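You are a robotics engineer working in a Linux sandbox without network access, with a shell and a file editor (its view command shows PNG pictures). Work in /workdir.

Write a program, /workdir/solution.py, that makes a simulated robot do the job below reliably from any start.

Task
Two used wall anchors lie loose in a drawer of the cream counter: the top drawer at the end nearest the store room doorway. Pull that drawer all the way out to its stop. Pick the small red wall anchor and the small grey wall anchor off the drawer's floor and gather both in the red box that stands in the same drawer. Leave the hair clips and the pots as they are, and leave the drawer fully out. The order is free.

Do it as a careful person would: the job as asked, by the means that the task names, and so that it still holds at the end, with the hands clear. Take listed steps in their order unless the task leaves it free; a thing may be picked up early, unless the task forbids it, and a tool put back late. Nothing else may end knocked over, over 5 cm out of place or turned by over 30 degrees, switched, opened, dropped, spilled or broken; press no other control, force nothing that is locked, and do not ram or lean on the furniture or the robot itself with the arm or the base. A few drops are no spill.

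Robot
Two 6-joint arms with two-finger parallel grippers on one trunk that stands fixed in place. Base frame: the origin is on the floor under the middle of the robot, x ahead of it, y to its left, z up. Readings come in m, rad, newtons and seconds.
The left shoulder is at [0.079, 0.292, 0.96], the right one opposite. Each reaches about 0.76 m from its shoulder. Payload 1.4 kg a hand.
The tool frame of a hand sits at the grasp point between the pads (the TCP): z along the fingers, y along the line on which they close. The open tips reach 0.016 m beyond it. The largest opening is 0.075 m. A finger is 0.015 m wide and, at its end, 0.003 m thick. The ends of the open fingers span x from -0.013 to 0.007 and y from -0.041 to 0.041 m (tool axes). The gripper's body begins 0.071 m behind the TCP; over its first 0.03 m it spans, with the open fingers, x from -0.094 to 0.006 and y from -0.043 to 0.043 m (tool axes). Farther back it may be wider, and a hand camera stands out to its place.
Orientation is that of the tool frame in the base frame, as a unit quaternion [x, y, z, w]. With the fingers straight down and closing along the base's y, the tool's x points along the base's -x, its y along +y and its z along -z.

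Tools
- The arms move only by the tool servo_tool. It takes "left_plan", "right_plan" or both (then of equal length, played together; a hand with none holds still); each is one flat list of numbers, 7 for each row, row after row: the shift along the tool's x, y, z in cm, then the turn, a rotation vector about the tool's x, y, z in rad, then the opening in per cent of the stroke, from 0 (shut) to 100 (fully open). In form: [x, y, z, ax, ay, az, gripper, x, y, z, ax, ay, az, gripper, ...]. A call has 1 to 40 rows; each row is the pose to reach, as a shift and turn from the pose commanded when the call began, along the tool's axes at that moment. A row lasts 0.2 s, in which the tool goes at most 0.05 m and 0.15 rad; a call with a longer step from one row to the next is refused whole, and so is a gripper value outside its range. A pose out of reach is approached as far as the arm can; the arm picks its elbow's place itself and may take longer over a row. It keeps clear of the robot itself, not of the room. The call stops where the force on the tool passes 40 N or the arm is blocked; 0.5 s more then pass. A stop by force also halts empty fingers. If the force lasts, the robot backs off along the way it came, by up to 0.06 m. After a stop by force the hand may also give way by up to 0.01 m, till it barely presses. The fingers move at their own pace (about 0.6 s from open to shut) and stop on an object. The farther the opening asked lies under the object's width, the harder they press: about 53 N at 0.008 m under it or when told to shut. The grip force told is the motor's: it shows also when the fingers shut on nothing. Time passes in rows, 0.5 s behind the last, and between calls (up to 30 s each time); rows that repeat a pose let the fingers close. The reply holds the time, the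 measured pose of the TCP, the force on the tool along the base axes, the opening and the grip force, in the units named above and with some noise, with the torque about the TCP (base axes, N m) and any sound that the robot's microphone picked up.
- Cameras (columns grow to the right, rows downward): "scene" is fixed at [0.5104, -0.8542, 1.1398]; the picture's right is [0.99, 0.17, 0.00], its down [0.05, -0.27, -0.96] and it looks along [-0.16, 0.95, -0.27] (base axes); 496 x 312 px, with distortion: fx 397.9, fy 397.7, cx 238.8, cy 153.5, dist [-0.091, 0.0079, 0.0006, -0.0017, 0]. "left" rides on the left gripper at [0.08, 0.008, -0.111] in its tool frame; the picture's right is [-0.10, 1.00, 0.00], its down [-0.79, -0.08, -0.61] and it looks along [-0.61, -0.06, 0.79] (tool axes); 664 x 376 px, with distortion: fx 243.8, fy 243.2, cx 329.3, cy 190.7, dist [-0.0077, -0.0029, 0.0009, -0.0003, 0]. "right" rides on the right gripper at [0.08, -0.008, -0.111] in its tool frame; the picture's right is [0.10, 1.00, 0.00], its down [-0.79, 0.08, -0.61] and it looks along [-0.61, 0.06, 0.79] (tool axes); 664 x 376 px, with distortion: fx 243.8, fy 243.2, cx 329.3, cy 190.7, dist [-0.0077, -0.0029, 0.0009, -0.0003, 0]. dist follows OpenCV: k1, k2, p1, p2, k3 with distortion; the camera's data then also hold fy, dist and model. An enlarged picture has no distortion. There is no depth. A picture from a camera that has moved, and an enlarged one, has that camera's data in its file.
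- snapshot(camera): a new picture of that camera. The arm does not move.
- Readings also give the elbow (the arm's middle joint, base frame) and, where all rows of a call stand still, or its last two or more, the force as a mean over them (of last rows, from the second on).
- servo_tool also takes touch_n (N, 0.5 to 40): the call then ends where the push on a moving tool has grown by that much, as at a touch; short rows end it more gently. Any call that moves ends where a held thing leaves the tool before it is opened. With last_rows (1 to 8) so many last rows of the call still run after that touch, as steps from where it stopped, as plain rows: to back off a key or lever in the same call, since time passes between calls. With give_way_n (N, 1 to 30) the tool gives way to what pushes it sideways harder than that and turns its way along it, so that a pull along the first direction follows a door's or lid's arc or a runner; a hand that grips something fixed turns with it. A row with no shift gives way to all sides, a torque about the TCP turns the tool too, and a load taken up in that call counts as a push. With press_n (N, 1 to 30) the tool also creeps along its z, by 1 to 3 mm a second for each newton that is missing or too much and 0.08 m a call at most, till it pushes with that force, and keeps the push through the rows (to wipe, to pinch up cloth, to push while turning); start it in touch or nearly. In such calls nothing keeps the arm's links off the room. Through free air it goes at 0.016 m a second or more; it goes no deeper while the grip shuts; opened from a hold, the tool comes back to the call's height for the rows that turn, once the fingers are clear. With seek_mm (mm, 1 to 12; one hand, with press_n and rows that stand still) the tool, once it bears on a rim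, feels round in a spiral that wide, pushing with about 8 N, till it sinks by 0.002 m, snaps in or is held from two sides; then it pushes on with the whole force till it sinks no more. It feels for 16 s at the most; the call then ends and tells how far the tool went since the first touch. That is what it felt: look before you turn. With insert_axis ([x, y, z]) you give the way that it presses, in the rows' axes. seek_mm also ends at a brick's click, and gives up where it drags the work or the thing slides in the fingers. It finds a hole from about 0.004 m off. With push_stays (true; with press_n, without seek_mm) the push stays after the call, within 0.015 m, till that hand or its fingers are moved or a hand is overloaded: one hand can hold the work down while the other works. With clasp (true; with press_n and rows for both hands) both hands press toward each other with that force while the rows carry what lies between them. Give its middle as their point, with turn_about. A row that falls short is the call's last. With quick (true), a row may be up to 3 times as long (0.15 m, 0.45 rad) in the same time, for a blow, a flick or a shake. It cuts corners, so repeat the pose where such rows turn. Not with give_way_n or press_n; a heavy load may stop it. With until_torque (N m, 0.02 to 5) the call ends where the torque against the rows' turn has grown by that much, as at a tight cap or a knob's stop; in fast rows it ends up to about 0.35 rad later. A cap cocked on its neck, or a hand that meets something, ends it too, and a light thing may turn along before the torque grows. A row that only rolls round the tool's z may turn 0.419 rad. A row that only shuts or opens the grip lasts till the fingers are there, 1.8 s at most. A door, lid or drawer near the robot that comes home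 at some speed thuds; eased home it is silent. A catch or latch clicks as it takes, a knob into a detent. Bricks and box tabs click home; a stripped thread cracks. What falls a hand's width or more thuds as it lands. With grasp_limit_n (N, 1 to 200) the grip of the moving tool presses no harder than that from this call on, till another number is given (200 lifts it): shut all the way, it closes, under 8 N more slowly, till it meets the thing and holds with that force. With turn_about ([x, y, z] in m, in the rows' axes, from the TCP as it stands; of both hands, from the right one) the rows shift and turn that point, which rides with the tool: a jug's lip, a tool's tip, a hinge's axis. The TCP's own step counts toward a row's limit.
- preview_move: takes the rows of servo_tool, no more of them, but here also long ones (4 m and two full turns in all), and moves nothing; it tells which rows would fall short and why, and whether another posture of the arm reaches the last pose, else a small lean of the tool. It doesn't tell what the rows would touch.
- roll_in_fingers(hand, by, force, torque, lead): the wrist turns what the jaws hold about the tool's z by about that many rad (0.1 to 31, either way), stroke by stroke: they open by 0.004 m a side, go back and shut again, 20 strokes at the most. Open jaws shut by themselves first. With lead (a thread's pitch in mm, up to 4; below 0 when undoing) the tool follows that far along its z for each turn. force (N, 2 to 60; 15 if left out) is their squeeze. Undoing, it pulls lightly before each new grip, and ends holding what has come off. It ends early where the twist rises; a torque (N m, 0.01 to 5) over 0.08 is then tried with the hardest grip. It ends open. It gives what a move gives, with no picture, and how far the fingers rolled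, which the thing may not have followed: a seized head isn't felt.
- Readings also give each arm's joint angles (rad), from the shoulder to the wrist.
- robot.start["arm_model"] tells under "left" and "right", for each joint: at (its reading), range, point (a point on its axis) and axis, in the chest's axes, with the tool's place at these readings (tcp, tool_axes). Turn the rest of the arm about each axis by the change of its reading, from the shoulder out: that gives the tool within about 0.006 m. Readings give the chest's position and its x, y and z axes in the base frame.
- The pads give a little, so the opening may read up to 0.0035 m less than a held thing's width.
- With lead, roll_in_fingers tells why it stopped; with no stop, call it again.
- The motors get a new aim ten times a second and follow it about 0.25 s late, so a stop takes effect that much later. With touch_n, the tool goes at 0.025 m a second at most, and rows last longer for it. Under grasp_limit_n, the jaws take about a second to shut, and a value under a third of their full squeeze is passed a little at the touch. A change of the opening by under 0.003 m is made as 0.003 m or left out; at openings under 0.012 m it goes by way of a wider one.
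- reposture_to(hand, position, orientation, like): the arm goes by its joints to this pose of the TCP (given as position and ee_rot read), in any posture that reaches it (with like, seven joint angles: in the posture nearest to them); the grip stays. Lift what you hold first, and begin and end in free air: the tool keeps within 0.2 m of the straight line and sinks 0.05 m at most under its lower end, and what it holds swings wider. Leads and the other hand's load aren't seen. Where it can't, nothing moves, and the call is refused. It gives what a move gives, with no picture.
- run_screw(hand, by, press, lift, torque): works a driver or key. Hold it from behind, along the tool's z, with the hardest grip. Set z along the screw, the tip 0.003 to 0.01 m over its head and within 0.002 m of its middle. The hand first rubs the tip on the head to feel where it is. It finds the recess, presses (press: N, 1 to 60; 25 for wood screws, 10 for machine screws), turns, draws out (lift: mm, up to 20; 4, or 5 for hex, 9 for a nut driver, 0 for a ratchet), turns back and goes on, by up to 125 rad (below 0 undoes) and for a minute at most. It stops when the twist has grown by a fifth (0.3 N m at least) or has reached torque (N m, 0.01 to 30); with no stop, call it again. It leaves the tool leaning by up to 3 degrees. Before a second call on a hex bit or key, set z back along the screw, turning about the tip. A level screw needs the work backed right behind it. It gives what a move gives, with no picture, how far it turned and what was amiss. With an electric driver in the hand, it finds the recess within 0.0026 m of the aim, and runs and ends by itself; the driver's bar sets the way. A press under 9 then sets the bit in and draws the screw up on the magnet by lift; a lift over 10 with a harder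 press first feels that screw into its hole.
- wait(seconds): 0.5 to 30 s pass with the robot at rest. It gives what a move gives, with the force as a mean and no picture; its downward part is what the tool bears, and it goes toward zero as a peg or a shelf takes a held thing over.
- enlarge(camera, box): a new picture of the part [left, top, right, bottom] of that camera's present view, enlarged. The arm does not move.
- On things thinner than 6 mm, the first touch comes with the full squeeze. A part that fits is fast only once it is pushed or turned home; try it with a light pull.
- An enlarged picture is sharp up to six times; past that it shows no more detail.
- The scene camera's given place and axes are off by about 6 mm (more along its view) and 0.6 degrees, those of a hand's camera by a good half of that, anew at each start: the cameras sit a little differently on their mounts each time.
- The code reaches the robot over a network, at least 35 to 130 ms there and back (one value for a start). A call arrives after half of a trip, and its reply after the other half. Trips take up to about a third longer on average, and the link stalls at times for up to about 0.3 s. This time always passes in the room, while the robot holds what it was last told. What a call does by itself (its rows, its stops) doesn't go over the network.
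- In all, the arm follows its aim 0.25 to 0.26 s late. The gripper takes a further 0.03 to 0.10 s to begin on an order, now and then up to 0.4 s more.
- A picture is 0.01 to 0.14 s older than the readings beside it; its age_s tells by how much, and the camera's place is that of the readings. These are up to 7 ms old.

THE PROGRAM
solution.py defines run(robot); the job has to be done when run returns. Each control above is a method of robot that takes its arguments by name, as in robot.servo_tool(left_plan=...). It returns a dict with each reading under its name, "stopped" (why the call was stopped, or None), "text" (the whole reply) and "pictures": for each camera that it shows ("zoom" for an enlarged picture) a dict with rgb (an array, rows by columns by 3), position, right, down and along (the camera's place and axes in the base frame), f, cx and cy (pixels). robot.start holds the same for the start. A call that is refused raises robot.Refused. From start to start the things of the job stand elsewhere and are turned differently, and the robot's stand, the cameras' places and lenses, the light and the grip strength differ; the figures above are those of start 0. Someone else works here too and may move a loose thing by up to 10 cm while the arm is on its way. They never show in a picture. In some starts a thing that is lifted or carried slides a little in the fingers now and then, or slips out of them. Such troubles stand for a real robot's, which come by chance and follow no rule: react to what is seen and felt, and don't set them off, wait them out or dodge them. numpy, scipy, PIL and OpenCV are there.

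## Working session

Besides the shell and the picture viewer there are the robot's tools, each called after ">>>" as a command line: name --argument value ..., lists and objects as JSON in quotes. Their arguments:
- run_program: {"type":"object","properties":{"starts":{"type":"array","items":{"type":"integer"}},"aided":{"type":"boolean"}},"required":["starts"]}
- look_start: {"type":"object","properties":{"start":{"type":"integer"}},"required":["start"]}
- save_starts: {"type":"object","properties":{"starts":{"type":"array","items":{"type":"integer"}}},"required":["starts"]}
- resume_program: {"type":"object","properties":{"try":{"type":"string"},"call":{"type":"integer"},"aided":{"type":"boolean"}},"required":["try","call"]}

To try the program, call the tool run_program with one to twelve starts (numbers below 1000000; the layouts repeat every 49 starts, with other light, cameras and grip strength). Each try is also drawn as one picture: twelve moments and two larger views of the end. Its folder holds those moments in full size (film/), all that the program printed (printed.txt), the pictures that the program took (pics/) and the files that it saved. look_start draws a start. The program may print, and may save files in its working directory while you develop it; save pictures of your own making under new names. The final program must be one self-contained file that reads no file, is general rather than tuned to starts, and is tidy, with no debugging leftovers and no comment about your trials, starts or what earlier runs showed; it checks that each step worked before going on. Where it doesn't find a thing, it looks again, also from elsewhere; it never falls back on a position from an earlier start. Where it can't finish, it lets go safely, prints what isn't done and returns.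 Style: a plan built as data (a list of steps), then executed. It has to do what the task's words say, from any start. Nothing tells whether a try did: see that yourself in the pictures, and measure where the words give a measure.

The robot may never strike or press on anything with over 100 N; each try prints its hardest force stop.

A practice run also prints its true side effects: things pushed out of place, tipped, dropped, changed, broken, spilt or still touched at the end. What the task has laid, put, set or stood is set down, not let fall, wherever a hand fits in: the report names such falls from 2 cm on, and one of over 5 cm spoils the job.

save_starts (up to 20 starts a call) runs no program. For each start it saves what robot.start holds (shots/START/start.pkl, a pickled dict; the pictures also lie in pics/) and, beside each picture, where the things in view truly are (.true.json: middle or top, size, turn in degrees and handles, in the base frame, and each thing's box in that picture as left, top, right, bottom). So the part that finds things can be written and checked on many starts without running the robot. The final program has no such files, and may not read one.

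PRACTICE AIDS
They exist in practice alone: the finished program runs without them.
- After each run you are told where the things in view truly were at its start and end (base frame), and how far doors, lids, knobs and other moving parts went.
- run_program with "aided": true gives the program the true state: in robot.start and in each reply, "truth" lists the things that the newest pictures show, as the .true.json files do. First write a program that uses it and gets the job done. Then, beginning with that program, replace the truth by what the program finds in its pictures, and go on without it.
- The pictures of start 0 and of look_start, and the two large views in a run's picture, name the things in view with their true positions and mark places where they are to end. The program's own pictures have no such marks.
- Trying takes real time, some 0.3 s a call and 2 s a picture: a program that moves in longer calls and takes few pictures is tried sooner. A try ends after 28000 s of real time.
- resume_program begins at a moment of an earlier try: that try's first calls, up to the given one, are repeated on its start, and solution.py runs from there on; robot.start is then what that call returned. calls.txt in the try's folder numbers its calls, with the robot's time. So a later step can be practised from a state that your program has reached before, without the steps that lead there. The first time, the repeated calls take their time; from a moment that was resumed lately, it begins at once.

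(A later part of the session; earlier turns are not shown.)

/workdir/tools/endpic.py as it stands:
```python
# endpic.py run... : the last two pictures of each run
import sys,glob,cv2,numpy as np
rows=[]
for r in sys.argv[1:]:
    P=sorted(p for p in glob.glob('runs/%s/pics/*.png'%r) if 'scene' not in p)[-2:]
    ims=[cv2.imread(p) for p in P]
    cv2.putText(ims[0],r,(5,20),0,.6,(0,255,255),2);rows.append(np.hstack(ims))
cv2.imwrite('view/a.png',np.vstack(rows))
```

>>> run_program --starts '[7012,7013,7014,7015,7016,7017,7018,7019,7020,7021,7022,7023]'

```text
start 7012: the program ran to its end; ended at 260 s after 80 calls; force stops 0; side effects: none; picture: runs/032_start7012/film.png
truly, at the start (base frame, m): grooming counter far right top drawer middle [0.759, 0.05, 0.729], slid to 0.0 (shut 0.0, open 0.39); electric toothbrush middle [0.74, -0.05, 0.988], turned -90.0 degrees; hair brush middle [0.66, 0.262, 0.895], turned -88.0 degrees
truly, at the end (base frame, m): grooming counter far right top drawer middle [0.371, 0.05, 0.729], slid to 0.3886 (shut 0.0, open 0.39); wall anchor middle [0.363, 0.049, 0.703], turned 63.0 degrees; spent battery box middle [0.36, 0.037, 0.719], turned 63.0 degrees; wall anchor middle [0.358, 0.01, 0.703], turned -28.0 degrees; hair clip middle [0.326, 0.213, 0.699], turned -90.0 degrees; hair clip middle [0.357, 0.215, 0.699], turned -91.0 degrees; hair clip middle [0.386, 0.215, 0.699], turned -91.0 degrees; hair clip middle [0.416, 0.214, 0.699], turned -90.0 degrees; hair clip middle [0.326, 0.138, 0.699], turned -87.0 degrees
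truly, parts that move: grooming counter far right top drawer slides from 0 (shut) to 390 (open) mm: 0 at the start, 0 to 390 on the way, 388.6 at the end; grooming counter far right second drawer slides from 0 (shut) to 390 (open) mm: 0 at the start, 0 to 0 on the way, 0 at the end

start 7013: the program ran to its end; ended at 237 s after 73 calls; force stops 0; side effects: none; picture: runs/032_start7013/film.png
truly, at the start (base frame, m): grooming counter far right top drawer middle [0.809, 0.05, 0.729], slid to 0.0 (shut 0.0, open 0.39); hair brush middle [0.71, 0.262, 0.895], turned -88.0 degrees; electric toothbrush middle [0.79, -0.05, 0.988], turned -90.0 degrees
truly, at the end (base frame, m): grooming counter far right top drawer middle [0.419, 0.05, 0.729], slid to 0.3898 (shut 0.0, open 0.39); wall anchor middle [0.326, -0.053, 0.703], turned 109.0 degrees; spent battery box middle [0.332, -0.063, 0.719], turned -58.0 degrees; wall anchor middle [0.342, -0.079, 0.703], turned -85.0 degrees; hair clip middle [0.295, 0.174, 0.699], turned -90.0 degrees; hair clip middle [0.326, 0.176, 0.699], turned -91.0 degrees; hair clip middle [0.355, 0.176, 0.699], turned -91.0 degrees; hair clip middle [0.385, 0.175, 0.699], turned -90.0 degrees
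truly, parts that move: grooming counter far right top drawer slides from 0 (shut) to 390 (open) mm: 0 at the start, 0 to 390 on the way, 389.8 at the end; grooming counter far right second drawer slides from 0 (shut) to 390 (open) mm: 0 at the start, 0 to 0 on the way, 0 at the end; pink toothbrush button slides from 0 (shut) to 3 (open) mm: -0 at the start, -0 to -0 on the way, -0 at the end; blue toothbrush button slides from 0 (shut) to 3 (open) mm: -0 at the start, -0 to -0 on the way, -0 at the end

start 7014: the program ran to its end; ended at 281 s after 90 calls; force stops 0; side effects: none; picture: runs/032_start7014/film.png
truly, at the start (base frame, m): grooming counter far right top drawer middle [0.809, 0.05, 0.729], slid to 0.0 (shut 0.0, open 0.39); hair brush middle [0.71, 0.262, 0.895], turned -88.0 degrees
truly, at the end (base frame, m): grooming counter far right top drawer middle [0.419, 0.05, 0.729], slid to 0.3899 (shut 0.0, open 0.39); wall anchor middle [0.3, -0.075, 0.703], turned 110.0 degrees; spent battery box middle [0.327, -0.078, 0.719], turned 104.0 degrees; wall anchor middle [0.33, -0.093, 0.703], turned -92.0 degrees
truly, parts that move: grooming counter far right top drawer slides from 0 (shut) to 390 (open) mm: 0 at the start, 0 to 390 on the way, 389.9 at the end; grooming counter far right second drawer slides from 0 (shut) to 390 (open) mm: 0 at the start, 0 to 0 on the way, 0 at the end; pink toothbrush button slides from 0 (shut) to 3 (open) mm: -0 at the start, -0 to -0 on the way, -0 at the end; blue toothbrush button slides from 0 (shut) to 3 (open) mm: -0 at the start, -0 to -0 on the way, -0 at the end

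start 7015: the program ran to its end; ended at 282 s after 87 calls; force stops 0; side effects: none; picture: runs/032_start7015/film.png
truly, at the start (base frame, m): grooming counter far right top drawer middle [0.859, 0.05, 0.729], slid to 0.0 (shut 0.0, open 0.39); hair brush middle [0.76, 0.262, 0.895], turned -88.0 degrees
truly, at the end (base frame, m): grooming counter far right top drawer middle [0.47, 0.05, 0.729], slid to 0.3896 (shut 0.0, open 0.39); wall anchor middle [0.368, -0.095, 0.703], turned -83.0 degrees; spent battery box middle [0.364, -0.107, 0.719], turned -86.0 degrees; wall anchor middle [0.372, -0.128, 0.708], turned -88.0 degrees
truly, parts that move: grooming counter far right top drawer slides from 0 (shut) to 390 (open) mm: 0 at the start, 0 to 390 on the way, 389.6 at the end; grooming counter far right second drawer slides from 0 (shut) to 390 (open) mm: 0 at the start, 0 to 0 on the way, 0 at the end; pink toothbrush button slides from 0 (shut) to 3 (open) mm: -0 at the start, -0 to -0 on the way, -0 at the end

start 7016: the program ran to its end; ended at 243 s after 76 calls; force stops 0; side effects: none; picture: runs/032_start7016/film.png
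truly, at the start (base frame, m): grooming counter far right top drawer middle [0.809, 0.05, 0.729], slid to 0.0 (shut 0.0, open 0.39); hair brush middle [0.71, 0.262, 0.895], turned -88.0 degrees
truly, at the end (base frame, m): grooming counter far right top drawer middle [0.42, 0.05, 0.729], slid to 0.3897 (shut 0.0, open 0.39); wall anchor middle [0.347, -0.089, 0.703], turned -65.0 degrees; spent battery box middle [0.337, -0.098, 0.719], turned 42.0 degrees; wall anchor middle [0.314, -0.117, 0.703], turned 85.0 degrees
truly, parts that move: grooming counter far right top drawer slides from 0 (shut) to 390 (open) mm: 0 at the start, 0 to 390 on the way, 389.7 at the end; grooming counter far right second drawer slides from 0 (shut) to 390 (open) mm: 0 at the start, 0 to 0 on the way, 0 at the end; pink toothbrush button slides from 0 (shut) to 3 (open) mm: -0 at the start, -0 to -0 on the way, -0 at the end

start 7017: the program ran to its end; ended at 241 s after 76 calls; force stops 0; side effects: none; picture: runs/032_start7017/film.png
truly, at the start (base frame, m): grooming counter far right top drawer middle [0.809, 0.05, 0.729], slid to 0.0 (shut 0.0, open 0.39); hair brush middle [0.71, 0.262, 0.895], turned -88.0 degrees
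truly, at the end (base frame, m): grooming counter far right top drawer middle [0.419, 0.05, 0.729], slid to 0.3899 (shut 0.0, open 0.39); wall anchor middle [0.338, -0.092, 0.703], turned -102.0 degrees; spent battery box middle [0.331, -0.096, 0.719], turned -134.0 degrees; wall anchor middle [0.308, -0.101, 0.703], turned -105.0 degrees; hair clip middle [0.385, 0.186, 0.699], turned -90.0 degrees; hair clip middle [0.415, 0.185, 0.699], turned -91.0 degrees
truly, parts that move: grooming counter far right top drawer slides from 0 (shut) to 390 (open) mm: 0 at the start, 0 to 390 on the way, 389.9 at the end; grooming counter far right second drawer slides from 0 (shut) to 390 (open) mm: 0 at the start, 0 to 0 on the way, 0 at the end; pink toothbrush button slides from 0 (shut) to 3 (open) mm: -0 at the start, -0 to -0 on the way, -0 at the end

start 7018: the program ran to its end; ended at 265 s after 88 calls; force stops 0; side effects: none; picture: runs/032_start7018/film.png
truly, at the start (base frame, m): grooming counter far right top drawer middle [0.809, 0.05, 0.729], slid to 0.0 (shut 0.0, open 0.39); hair brush middle [0.71, 0.262, 0.895], turned -88.0 degrees
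truly, at the end (base frame, m): grooming counter far right top drawer middle [0.419, 0.05, 0.729], slid to 0.39 (shut 0.0, open 0.39); wall anchor middle [0.336, -0.039, 0.703], turned 74.0 degrees; spent battery box middle [0.328, -0.037, 0.719], turned -19.0 degrees; wall anchor middle [0.342, -0.053, 0.703], turned 70.0 degrees
truly, parts that move: grooming counter far right top drawer slides from 0 (shut) to 390 (open) mm: 0 at the start, 0 to 390 on the way, 390 at the end; grooming counter far right second drawer slides from 0 (shut) to 390 (open) mm: 0 at the start, 0 to 0 on the way, 0 at the end; pink toothbrush button slides from 0 (shut) to 3 (open) mm: -0 at the start, -0 to -0 on the way, -0 at the end

start 7019: the program ran to its end; ended at 237 s after 77 calls; force stops 0; side effects: none; picture: runs/032_start7019/film.png
truly, at the start (base frame, m): grooming counter far right top drawer middle [0.859, 0.1, 0.729], slid to 0.0 (shut 0.0, open 0.39)
truly, at the end (base frame, m): grooming counter far right top drawer middle [0.47, 0.1, 0.729], slid to 0.3898 (shut 0.0, open 0.39); wall anchor middle [0.41, 0.024, 0.703], turned 89.0 degrees; spent battery box middle [0.413, 0.007, 0.719], turned 88.0 degrees; wall anchor middle [0.423, -0.008, 0.703], turned -92.0 degrees
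truly, parts that move: grooming counter far right top drawer slides from 0 (shut) to 390 (open) mm: 0 at the start, 0 to 390 on the way, 389.8 at the end; grooming counter far right second drawer slides from 0 (shut) to 390 (open) mm: 0 at the start, 0 to 0 on the way, 0 at the end; pink toothbrush button slides from 0 (shut) to 3 (open) mm: -0 at the start, -0 to -0 on the way, -0 at the end

start 7020: the program ran to its end; ended at 384 s after 106 calls; force stops 0; side effects: none; picture: runs/032_start7020/film.png
truly, at the start (base frame, m): grooming counter far right top drawer middle [0.809, 0.05, 0.729], slid to 0.0 (shut 0.0, open 0.39); hair brush middle [0.71, 0.262, 0.895], turned -88.0 degrees; electric toothbrush middle [0.79, -0.05, 0.988], turned -90.0 degrees
truly, at the end (base frame, m): grooming counter far right top drawer middle [0.42, 0.05, 0.729], slid to 0.3889 (shut 0.0, open 0.39); wall anchor middle [0.444, -0.084, 0.703], turned -168.0 degrees; spent battery box middle [0.445, -0.096, 0.719], turned 103.0 degrees; wall anchor middle [0.448, -0.108, 0.703], turned 12.0 degrees
truly, parts that move: grooming counter far right top drawer slides from 0 (shut) to 390 (open) mm: 0 at the start, 0 to 390 on the way, 388.9 at the end; grooming counter far right second drawer slides from 0 (shut) to 390 (open) mm: 0 at the start, 0 to 0 on the way, 0 at the end; pink toothbrush button slides from 0 (shut) to 3 (open) mm: -0 at the start, -0 to -0 on the way, -0 at the end

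start 7021: the program ran to its end; ended at 285 s after 92 calls; force stops 0; side effects: none; picture: runs/032_start7021/film.png
truly, at the start (base frame, m): grooming counter far right top drawer middle [0.859, 0.05, 0.729], slid to 0.0 (shut 0.0, open 0.39)
truly, at the end (base frame, m): grooming counter far right top drawer middle [0.469, 0.05, 0.729], slid to 0.3899 (shut 0.0, open 0.39); wall anchor middle [0.387, -0.072, 0.703], turned -90.0 degrees; spent battery box middle [0.383, -0.057, 0.719], turned -91.0 degrees; wall anchor middle [0.367, -0.072, 0.703], turned 90.0 degrees
truly, parts that move: grooming counter far right top drawer slides from 0 (shut) to 390 (open) mm: 0 at the start, 0 to 390 on the way, 389.9 at the end; grooming counter far right second drawer slides from 0 (shut) to 390 (open) mm: 0 at the start, 0 to 0 on the way, 0 at the end; pink toothbrush button slides from 0 (shut) to 3 (open) mm: -0 at the start, -0 to -0 on the way, -0 at the end

start 7022: the program ran to its end; ended at 228 s after 77 calls; force stops 0; side effects: none; picture: runs/032_start7022/film.png
truly, at the start (base frame, m): grooming counter far right top drawer middle [0.859, 0.0, 0.729], slid to 0.0 (shut 0.0, open 0.39)
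truly, at the end (base frame, m): grooming counter far right top drawer middle [0.47, 0.0, 0.729], slid to 0.3893 (shut 0.0, open 0.39); wall anchor middle [0.401, -0.132, 0.703], turned -70.0 degrees; spent battery box middle [0.392, -0.126, 0.719], turned -160.0 degrees; wall anchor middle [0.374, -0.147, 0.703], turned -106.0 degrees
truly, parts that move: grooming counter far right top drawer slides from 0 (shut) to 390 (open) mm: 0 at the start, 0 to 390 on the way, 389.3 at the end; grooming counter far right second drawer slides from 0 (shut) to 390 (open) mm: 0 at the start, 0 to 0 on the way, 0 at the end; pink toothbrush button slides from 0 (shut) to 3 (open) mm: -0 at the start, -0 to -0 on the way, -0 at the end; blue toothbrush button slides from 0 (shut) to 3 (open) mm: -0 at the start, -0 to -0 on the way, -0 at the end

start 7023: the program ran to its end; ended at 305 s after 97 calls; force stops 0; side effects: none; picture: runs/032_start7023/film.png
truly, at the start (base frame, m): grooming counter far right top drawer middle [0.859, 0.05, 0.729], slid to 0.0 (shut 0.0, open 0.39)
truly, at the end (base frame, m): grooming counter far right top drawer middle [0.469, 0.05, 0.729], slid to 0.3899 (shut 0.0, open 0.39); wall anchor middle [0.427, -0.024, 0.703], turned -93.0 degrees; spent battery box middle [0.444, -0.028, 0.719], turned -3.0 degrees; wall anchor middle [0.441, -0.035, 0.703], turned -94.0 degrees
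truly, parts that move: grooming counter far right top drawer slides from 0 (shut) to 390 (open) mm: 0 at the start, 0 to 390 on the way, 389.9 at the end; grooming counter far right second drawer slides from 0 (shut) to 390 (open) mm: 0 at the start, 0 to 0 on the way, 0 at the end; pink toothbrush button slides from 0 (shut) to 3 (open) mm: -0 at the start, -0 to -0 on the way, -0 at the end
```

```bash
cd /workdir && md5sum solution.py final_v2.py && cat runs/032_*/printed.txt | head
```

```text
80fc8ab1be96b6afdefcdf82ee09e2d7  solution.py
80fc8ab1be96b6afdefcdf82ee09e2d7  final_v2.py
```

>>> run_program --starts '[7024,7025,7026,7027,7028,7029,7030,7031,7032,7033,7034,7035]'

```text
start 7024: the program ran to its end; ended at 255 s after 74 calls; force stops 0; side effects: none; picture: runs/033_start7024/film.png
truly, at the start (base frame, m): grooming counter far right top drawer middle [0.809, 0.05, 0.729], slid to 0.0 (shut 0.0, open 0.39); hair brush middle [0.71, 0.262, 0.895], turned -88.0 degrees
truly, at the end (base frame, m): grooming counter far right top drawer middle [0.42, 0.05, 0.729], slid to 0.3895 (shut 0.0, open 0.39); wall anchor middle [0.374, -0.094, 0.703], turned -93.0 degrees; spent battery box middle [0.361, -0.094, 0.719], turned -178.0 degrees; wall anchor middle [0.373, -0.1, 0.711], turned -95.0 degrees
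truly, parts that move: grooming counter far right top drawer slides from 0 (shut) to 390 (open) mm: 0 at the start, 0 to 390 on the way, 389.5 at the end; grooming counter far right second drawer slides from 0 (shut) to 390 (open) mm: 0 at the start, 0 to 0 on the way, 0 at the end; pink toothbrush button slides from 0 (shut) to 3 (open) mm: -0 at the start, -0 to -0 on the way, -0 at the end

start 7025: the program ran to its end; ended at 286 s after 84 calls; force stops 0; side effects: none; picture: runs/033_start7025/film.png
truly, at the start (base frame, m): grooming counter far right top drawer middle [0.809, 0.0, 0.729], slid to 0.0 (shut 0.0, open 0.39); hair brush middle [0.71, 0.212, 0.895], turned -88.0 degrees; electric toothbrush middle [0.79, -0.1, 0.988], turned -90.0 degrees
truly, at the end (base frame, m): grooming counter far right top drawer middle [0.42, 0.0, 0.729], slid to 0.3896 (shut 0.0, open 0.39); wall anchor middle [0.418, -0.159, 0.703], turned 158.0 degrees; spent battery box middle [0.434, -0.151, 0.719], turned -15.0 degrees; wall anchor middle [0.457, -0.165, 0.703], turned 70.0 degrees
truly, parts that move: grooming counter far right top drawer slides from 0 (shut) to 390 (open) mm: 0 at the start, 0 to 390 on the way, 389.6 at the end; blue toothbrush button slides from 0 (shut) to 3 (open) mm: -0 at the start, -0 to -0 on the way, -0 at the end; grooming counter far right second drawer slides from 0 (shut) to 390 (open) mm: 0 at the start, 0 to 0 on the way, 0 at the end; pink toothbrush button slides from 0 (shut) to 3 (open) mm: -0 at the start, -0 to -0 on the way, -0 at the end

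start 7026: the program ran to its end; ended at 237 s after 75 calls; force stops 0; side effects: none; picture: runs/033_start7026/film.png
truly, at the start (base frame, m): grooming counter far right top drawer middle [0.809, 0.1, 0.729], slid to 0.0 (shut 0.0, open 0.39)
truly, at the end (base frame, m): grooming counter far right top drawer middle [0.42, 0.1, 0.729], slid to 0.3893 (shut 0.0, open 0.39); wall anchor middle [0.356, 0.001, 0.703], turned 113.0 degrees; spent battery box middle [0.341, 0.0, 0.719], turned -157.0 degrees; wall anchor middle [0.356, 0.004, 0.711], turned -67.0 degrees; hair clip middle [0.344, 0.264, 0.699], turned -90.0 degrees; hair clip middle [0.374, 0.266, 0.699], turned -91.0 degrees; hair clip middle [0.404, 0.266, 0.699], turned -91.0 degrees; hair clip middle [0.343, 0.189, 0.699], turned -87.0 degrees; hair clip middle [0.434, 0.265, 0.699], turned -90.0 degrees; hair clip middle [0.374, 0.188, 0.699], turned -95.0 degrees; hair clip middle [0.463, 0.265, 0.699], turned -91.0 degrees; hair clip middle [0.403, 0.188, 0.699], turned -92.0 degrees
truly, parts that move: grooming counter far right top drawer slides from 0 (shut) to 390 (open) mm: 0 at the start, 0 to 390 on the way, 389.3 at the end; grooming counter far right second drawer slides from 0 (shut) to 390 (open) mm: 0 at the start, 0 to 0 on the way, 0 at the end; pink toothbrush button slides from 0 (shut) to 3 (open) mm: -0 at the start, -0 to -0 on the way, -0 at the end

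start 7027: the program ran to its end; ended at 461 s after 75 calls; force stops 0; side effects: countera was not taken as far as it goes; picture: runs/033_start7027/film.png
truly, at the start (base frame, m): grooming counter far right top drawer middle [0.678, -0.042, 0.729], slid to 0.0 (shut 0.0, open 0.39); hair brush middle [0.758, 0.179, 0.895], turned -133.0 degrees; pink toothbrush button middle [0.584, -0.089, 0.975], slid to -0.0 (shut 0.0, open 0.003); electric toothbrush middle [0.594, -0.099, 0.988], turned -135.0 degrees
truly, at the end (base frame, m): grooming counter far right top drawer middle [0.463, 0.173, 0.729], slid to 0.3041 (shut 0.0, open 0.39); spent battery box middle [0.31, 0.135, 0.719], turned 21.0 degrees; wall anchor middle [0.435, -0.056, 0.7], turned 25.0 degrees; hair clip middle [0.384, 0.27, 0.699], turned -132.0 degrees; hair clip middle [0.437, 0.323, 0.699], turned -135.0 degrees; pink toothbrush button middle [0.584, -0.089, 0.975], slid to -0.0 (shut 0.0, open 0.003); hair clip middle [0.405, 0.249, 0.699], turned -140.0 degrees; electric toothbrush middle [0.594, -0.099, 0.988], turned -135.0 degrees; hair clip middle [0.461, 0.302, 0.699], turned -136.0 degrees
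truly, parts that move: grooming counter far right top drawer slides from 0 (shut) to 390 (open) mm: 0 at the start, 0 to 304.8 on the way, 304.1 at the end; pink toothbrush button slides from 0 (shut) to 3 (open) mm: -0 at the start, -0 to -0 on the way, -0 at the end; blue toothbrush button slides from 0 (shut) to 3 (open) mm: -0 at the start, -0 to -0 on the way, -0 at the end; grooming counter far right second drawer slides from 0 (shut) to 390 (open) mm: 0 at the start, 0 to 0 on the way, 0 at the end
Not done: bring the drawer to its stop (the robot's own frame stands in the drawer's way)
Not done: put the grey anchor in the box (there is no room to take the anchor)

start 7028: the program ran to its end; ended at 278 s after 82 calls; force stops 0; side effects: none; picture: runs/033_start7028/film.png
truly, at the start (base frame, m): grooming counter far right top drawer middle [0.809, 0.05, 0.729], slid to 0.0 (shut 0.0, open 0.39); hair brush middle [0.71, 0.262, 0.895], turned -88.0 degrees
truly, at the end (base frame, m): grooming counter far right top drawer middle [0.42, 0.05, 0.729], slid to 0.3893 (shut 0.0, open 0.39); wall anchor middle [0.359, -0.01, 0.703], turned 96.0 degrees; spent battery box middle [0.365, -0.02, 0.719], turned -84.0 degrees; wall anchor middle [0.353, -0.038, 0.703], turned -76.0 degrees
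truly, parts that move: grooming counter far right top drawer slides from 0 (shut) to 390 (open) mm: 0 at the start, 0 to 390 on the way, 389.3 at the end; grooming counter far right second drawer slides from 0 (shut) to 390 (open) mm: 0 at the start, 0 to 0 on the way, 0 at the end; pink toothbrush button slides from 0 (shut) to 3 (open) mm: -0 at the start, -0 to -0 on the way, -0 at the end

start 7029: the program ran to its end; ended at 252 s after 80 calls; force stops 0; side effects: none; picture: runs/033_start7029/film.png
truly, at the start (base frame, m): grooming counter far right top drawer middle [0.809, 0.0, 0.729], slid to 0.0 (shut 0.0, open 0.39); hair brush middle [0.71, 0.212, 0.895], turned -88.0 degrees
truly, at the end (base frame, m): grooming counter far right top drawer middle [0.419, 0.0, 0.729], slid to 0.3898 (shut 0.0, open 0.39); wall anchor middle [0.398, -0.069, 0.703], turned 84.0 degrees; spent battery box middle [0.379, -0.071, 0.719], turned -133.0 degrees; wall anchor middle [0.364, -0.074, 0.703], turned 49.0 degrees
truly, parts that move: grooming counter far right top drawer slides from 0 (shut) to 390 (open) mm: 0 at the start, 0 to 390 on the way, 389.8 at the end; grooming counter far right second drawer slides from 0 (shut) to 390 (open) mm: 0 at the start, 0 to 0 on the way, 0 at the end; pink toothbrush button slides from 0 (shut) to 3 (open) mm: -0 at the start, -0 to -0 on the way, -0 at the end; blue toothbrush button slides from 0 (shut) to 3 (open) mm: -0 at the start, -0 to -0 on the way, -0 at the end

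start 7030: the program ran to its end; ended at 242 s after 74 calls; force stops 0; side effects: none; picture: runs/033_start7030/film.png
truly, at the start (base frame, m): grooming counter far right top drawer middle [0.759, 0.1, 0.729], slid to 0.0 (shut 0.0, open 0.39); hair brush middle [0.66, 0.312, 0.895], turned -88.0 degrees; electric toothbrush middle [0.74, 0.0, 0.988], turned -90.0 degrees
truly, at the end (base frame, m): grooming counter far right top drawer middle [0.37, 0.1, 0.729], slid to 0.3888 (shut 0.0, open 0.39); spent battery box middle [0.283, -0.047, 0.719], turned 151.0 degrees; hair clip middle [0.309, 0.263, 0.699], turned -90.0 degrees; hair clip middle [0.339, 0.265, 0.699], turned -91.0 degrees; hair clip middle [0.369, 0.265, 0.699], turned -91.0 degrees
truly, parts that move: grooming counter far right top drawer slides from 0 (shut) to 390 (open) mm: 0 at the start, 0 to 390 on the way, 388.8 at the end; grooming counter far right second drawer slides from 0 (shut) to 390 (open) mm: 0 at the start, 0 to 0 on the way, 0 at the end; pink toothbrush button slides from 0 (shut) to 3 (open) mm: -0 at the start, -0 to -0 on the way, -0 at the end

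start 7031: the program ran to its end; ended at 261 s after 80 calls; force stops 0; side effects: none; picture: runs/033_start7031/film.png
truly, at the start (base frame, m): grooming counter far right top drawer middle [0.809, 0.05, 0.729], slid to 0.0 (shut 0.0, open 0.39); hair brush middle [0.71, 0.262, 0.895], turned -88.0 degrees; electric toothbrush middle [0.79, -0.05, 0.988], turned -90.0 degrees
truly, at the end (base frame, m): grooming counter far right top drawer middle [0.419, 0.05, 0.729], slid to 0.3899 (shut 0.0, open 0.39); wall anchor middle [0.445, 0.045, 0.703], turned -112.0 degrees; spent battery box middle [0.442, 0.037, 0.719], turned -113.0 degrees; wall anchor middle [0.424, 0.018, 0.703], turned 156.0 degrees; hair clip middle [0.377, 0.213, 0.699], turned -90.0 degrees; hair clip middle [0.408, 0.215, 0.699], turned -91.0 degrees
truly, parts that move: grooming counter far right top drawer slides from 0 (shut) to 390 (open) mm: 0 at the start, 0 to 390 on the way, 389.9 at the end; grooming counter far right second drawer slides from 0 (shut) to 390 (open) mm: 0 at the start, 0 to 0 on the way, 0 at the end; pink toothbrush button slides from 0 (shut) to 3 (open) mm: -0 at the start, -0 to -0 on the way, -0 at the end; blue toothbrush button slides from 0 (shut) to 3 (open) mm: -0 at the start, -0 to -0 on the way, -0 at the end

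start 7032: the program ran to its end; ended at 231 s after 74 calls; force stops 0; side effects: none; picture: runs/033_start7032/film.png
truly, at the start (base frame, m): grooming counter far right top drawer middle [0.759, 0.0, 0.729], slid to 0.0 (shut 0.0, open 0.39); hair brush middle [0.66, 0.212, 0.895], turned -88.0 degrees; electric toothbrush middle [0.74, -0.1, 0.988], turned -90.0 degrees
truly, at the end (base frame, m): grooming counter far right top drawer middle [0.37, 0.0, 0.729], slid to 0.3895 (shut 0.0, open 0.39); wall anchor middle [0.333, -0.081, 0.703], turned 136.0 degrees; spent battery box middle [0.341, -0.089, 0.719], turned -44.0 degrees; wall anchor middle [0.355, -0.119, 0.703], turned -137.0 degrees
truly, parts that move: grooming counter far right top drawer slides from 0 (shut) to 390 (open) mm: 0 at the start, 0 to 390 on the way, 389.5 at the end; grooming counter far right second drawer slides from 0 (shut) to 390 (open) mm: 0 at the start, 0 to 0 on the way, 0 at the end

start 7033: the program ran to its end; ended at 242 s after 75 calls; force stops 0; side effects: none; picture: runs/033_start7033/film.png
truly, at the start (base frame, m): grooming counter far right top drawer middle [0.859, 0.1, 0.729], slid to 0.0 (shut 0.0, open 0.39)
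truly, at the end (base frame, m): grooming counter far right top drawer middle [0.47, 0.1, 0.729], slid to 0.3897 (shut 0.0, open 0.39); spent battery box middle [0.37, -0.055, 0.719], turned 78.0 degrees
truly, parts that move: grooming counter far right top drawer slides from 0 (shut) to 390 (open) mm: 0 at the start, 0 to 390 on the way, 389.7 at the end; grooming counter far right second drawer slides from 0 (shut) to 390 (open) mm: 0 at the start, 0 to 0 on the way, 0 at the end; pink toothbrush button slides from 0 (shut) to 3 (open) mm: -0 at the start, -0 to -0 on the way, -0 at the end

start 7034: the program ran to its end; ended at 246 s after 76 calls; force stops 0; side effects: none; picture: runs/033_start7034/film.png
truly, at the start (base frame, m): grooming counter far right top drawer middle [0.809, 0.0, 0.729], slid to 0.0 (shut 0.0, open 0.39); hair brush middle [0.71, 0.212, 0.895], turned -88.0 degrees
truly, at the end (base frame, m): grooming counter far right top drawer middle [0.42, 0.0, 0.729], slid to 0.3895 (shut 0.0, open 0.39); wall anchor middle [0.336, -0.08, 0.703], turned 103.0 degrees; spent battery box middle [0.342, -0.089, 0.719], turned 120.0 degrees; wall anchor middle [0.354, -0.1, 0.703], turned 99.0 degrees
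truly, parts that move: grooming counter far right top drawer slides from 0 (shut) to 390 (open) mm: 0 at the start, 0 to 390 on the way, 389.5 at the end; grooming counter far right second drawer slides from 0 (shut) to 390 (open) mm: 0 at the start, 0 to 0 on the way, 0 at the end; pink toothbrush button slides from 0 (shut) to 3 (open) mm: -0 at the start, -0 to -0 on the way, -0 at the end

start 7035: the program ran to its end; ended at 349 s after 100 calls; force stops 0; side effects: none; picture: runs/033_start7035/film.png
truly, at the start (base frame, m): grooming counter far right top drawer middle [0.859, 0.1, 0.729], slid to 0.0 (shut 0.0, open 0.39)
truly, at the end (base frame, m): grooming counter far right top drawer middle [0.469, 0.1, 0.729], slid to 0.3898 (shut 0.0, open 0.39); wall anchor middle [0.397, -0.048, 0.703], turned -108.0 degrees; spent battery box middle [0.406, -0.056, 0.719], turned 162.0 degrees; hair clip middle [0.345, 0.174, 0.699], turned -90.0 degrees; hair clip middle [0.376, 0.176, 0.699], turned -91.0 degrees
truly, parts that move: grooming counter far right top drawer slides from 0 (shut) to 390 (open) mm: 0 at the start, 0 to 390 on the way, 389.8 at the end; blue toothbrush button slides from 0 (shut) to 3 (open) mm: -0 at the start, -0 to -0 on the way, -0 at the end; grooming counter far right second drawer slides from 0 (shut) to 390 (open) mm: 0 at the start, 0 to 0 on the way, 0 at the end; pink toothbrush button slides from 0 (shut) to 3 (open) mm: -0 at the start, -0 to -0 on the way, -0 at the end
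```

```bash
cd /workdir && python tools/endpic.py 033_start7030 033_start7033 033_start7035
```

```text
(no output)
```

View /workdir/view/a.png

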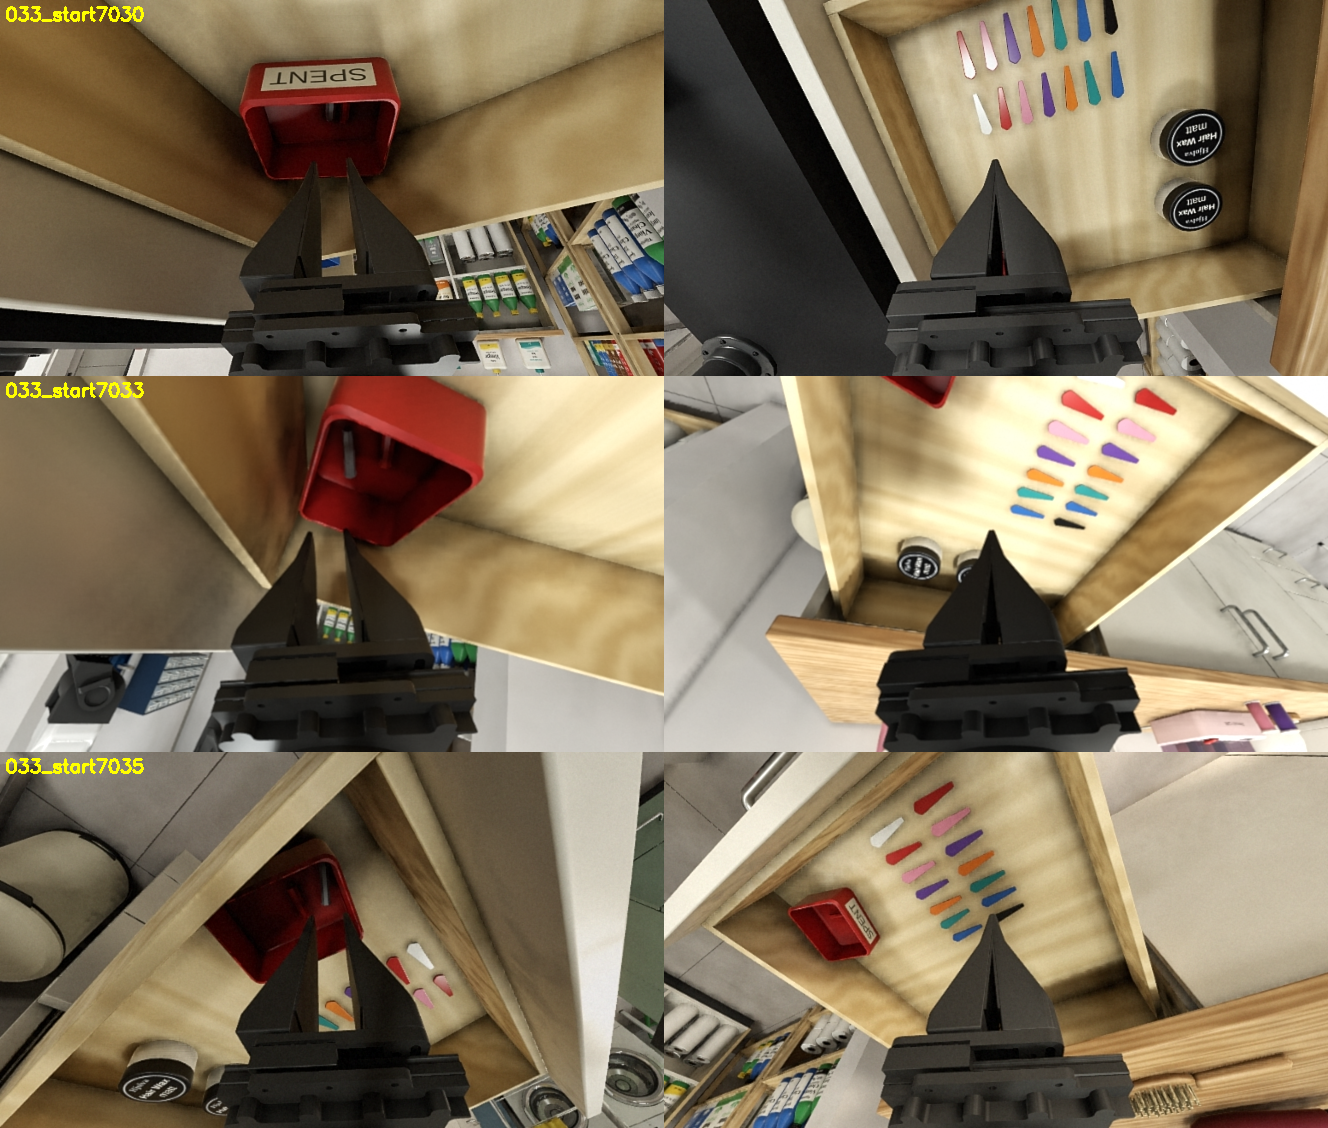

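View /workdir/runs/033_start7027/film.png

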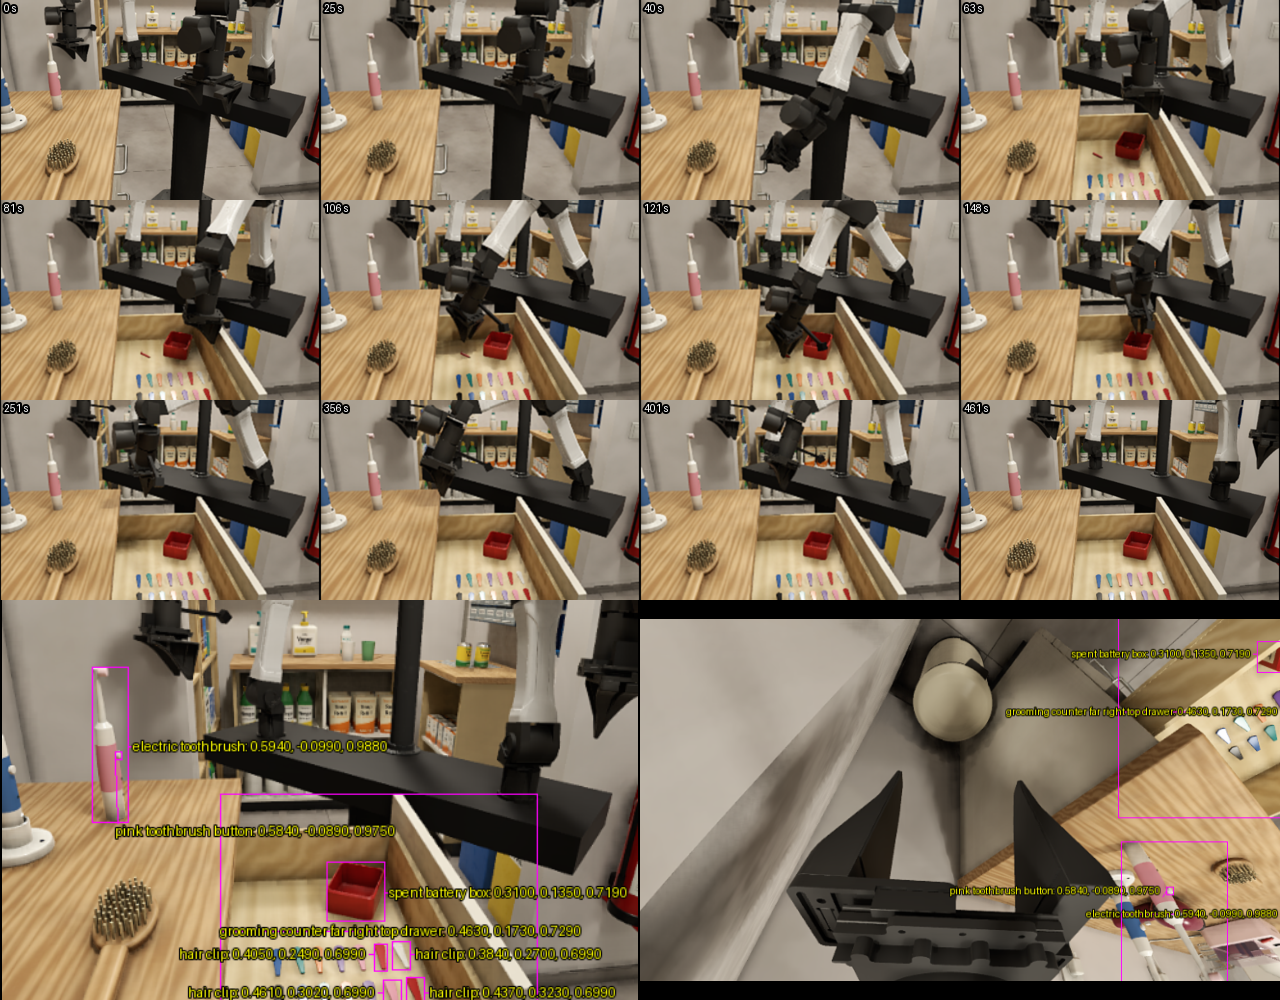

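```bash
cd /workdir && python - <<'EOF'
import cv2,glob,numpy as np
P=sorted(p for p in glob.glob('runs/033_start7030/pics/*.png') if 'scene' not in p)[-3:-1]
cv2.imwrite('view/a.png',np.hstack([cv2.resize((255*(cv2.imread(p)[30:200,220:420]/255.)**0.55).astype(np.uint8),None,fx=3,fy=3,interpolation=cv2.INTER_CUBIC) for p in P]))
EOF
```

```text
(no output)
```

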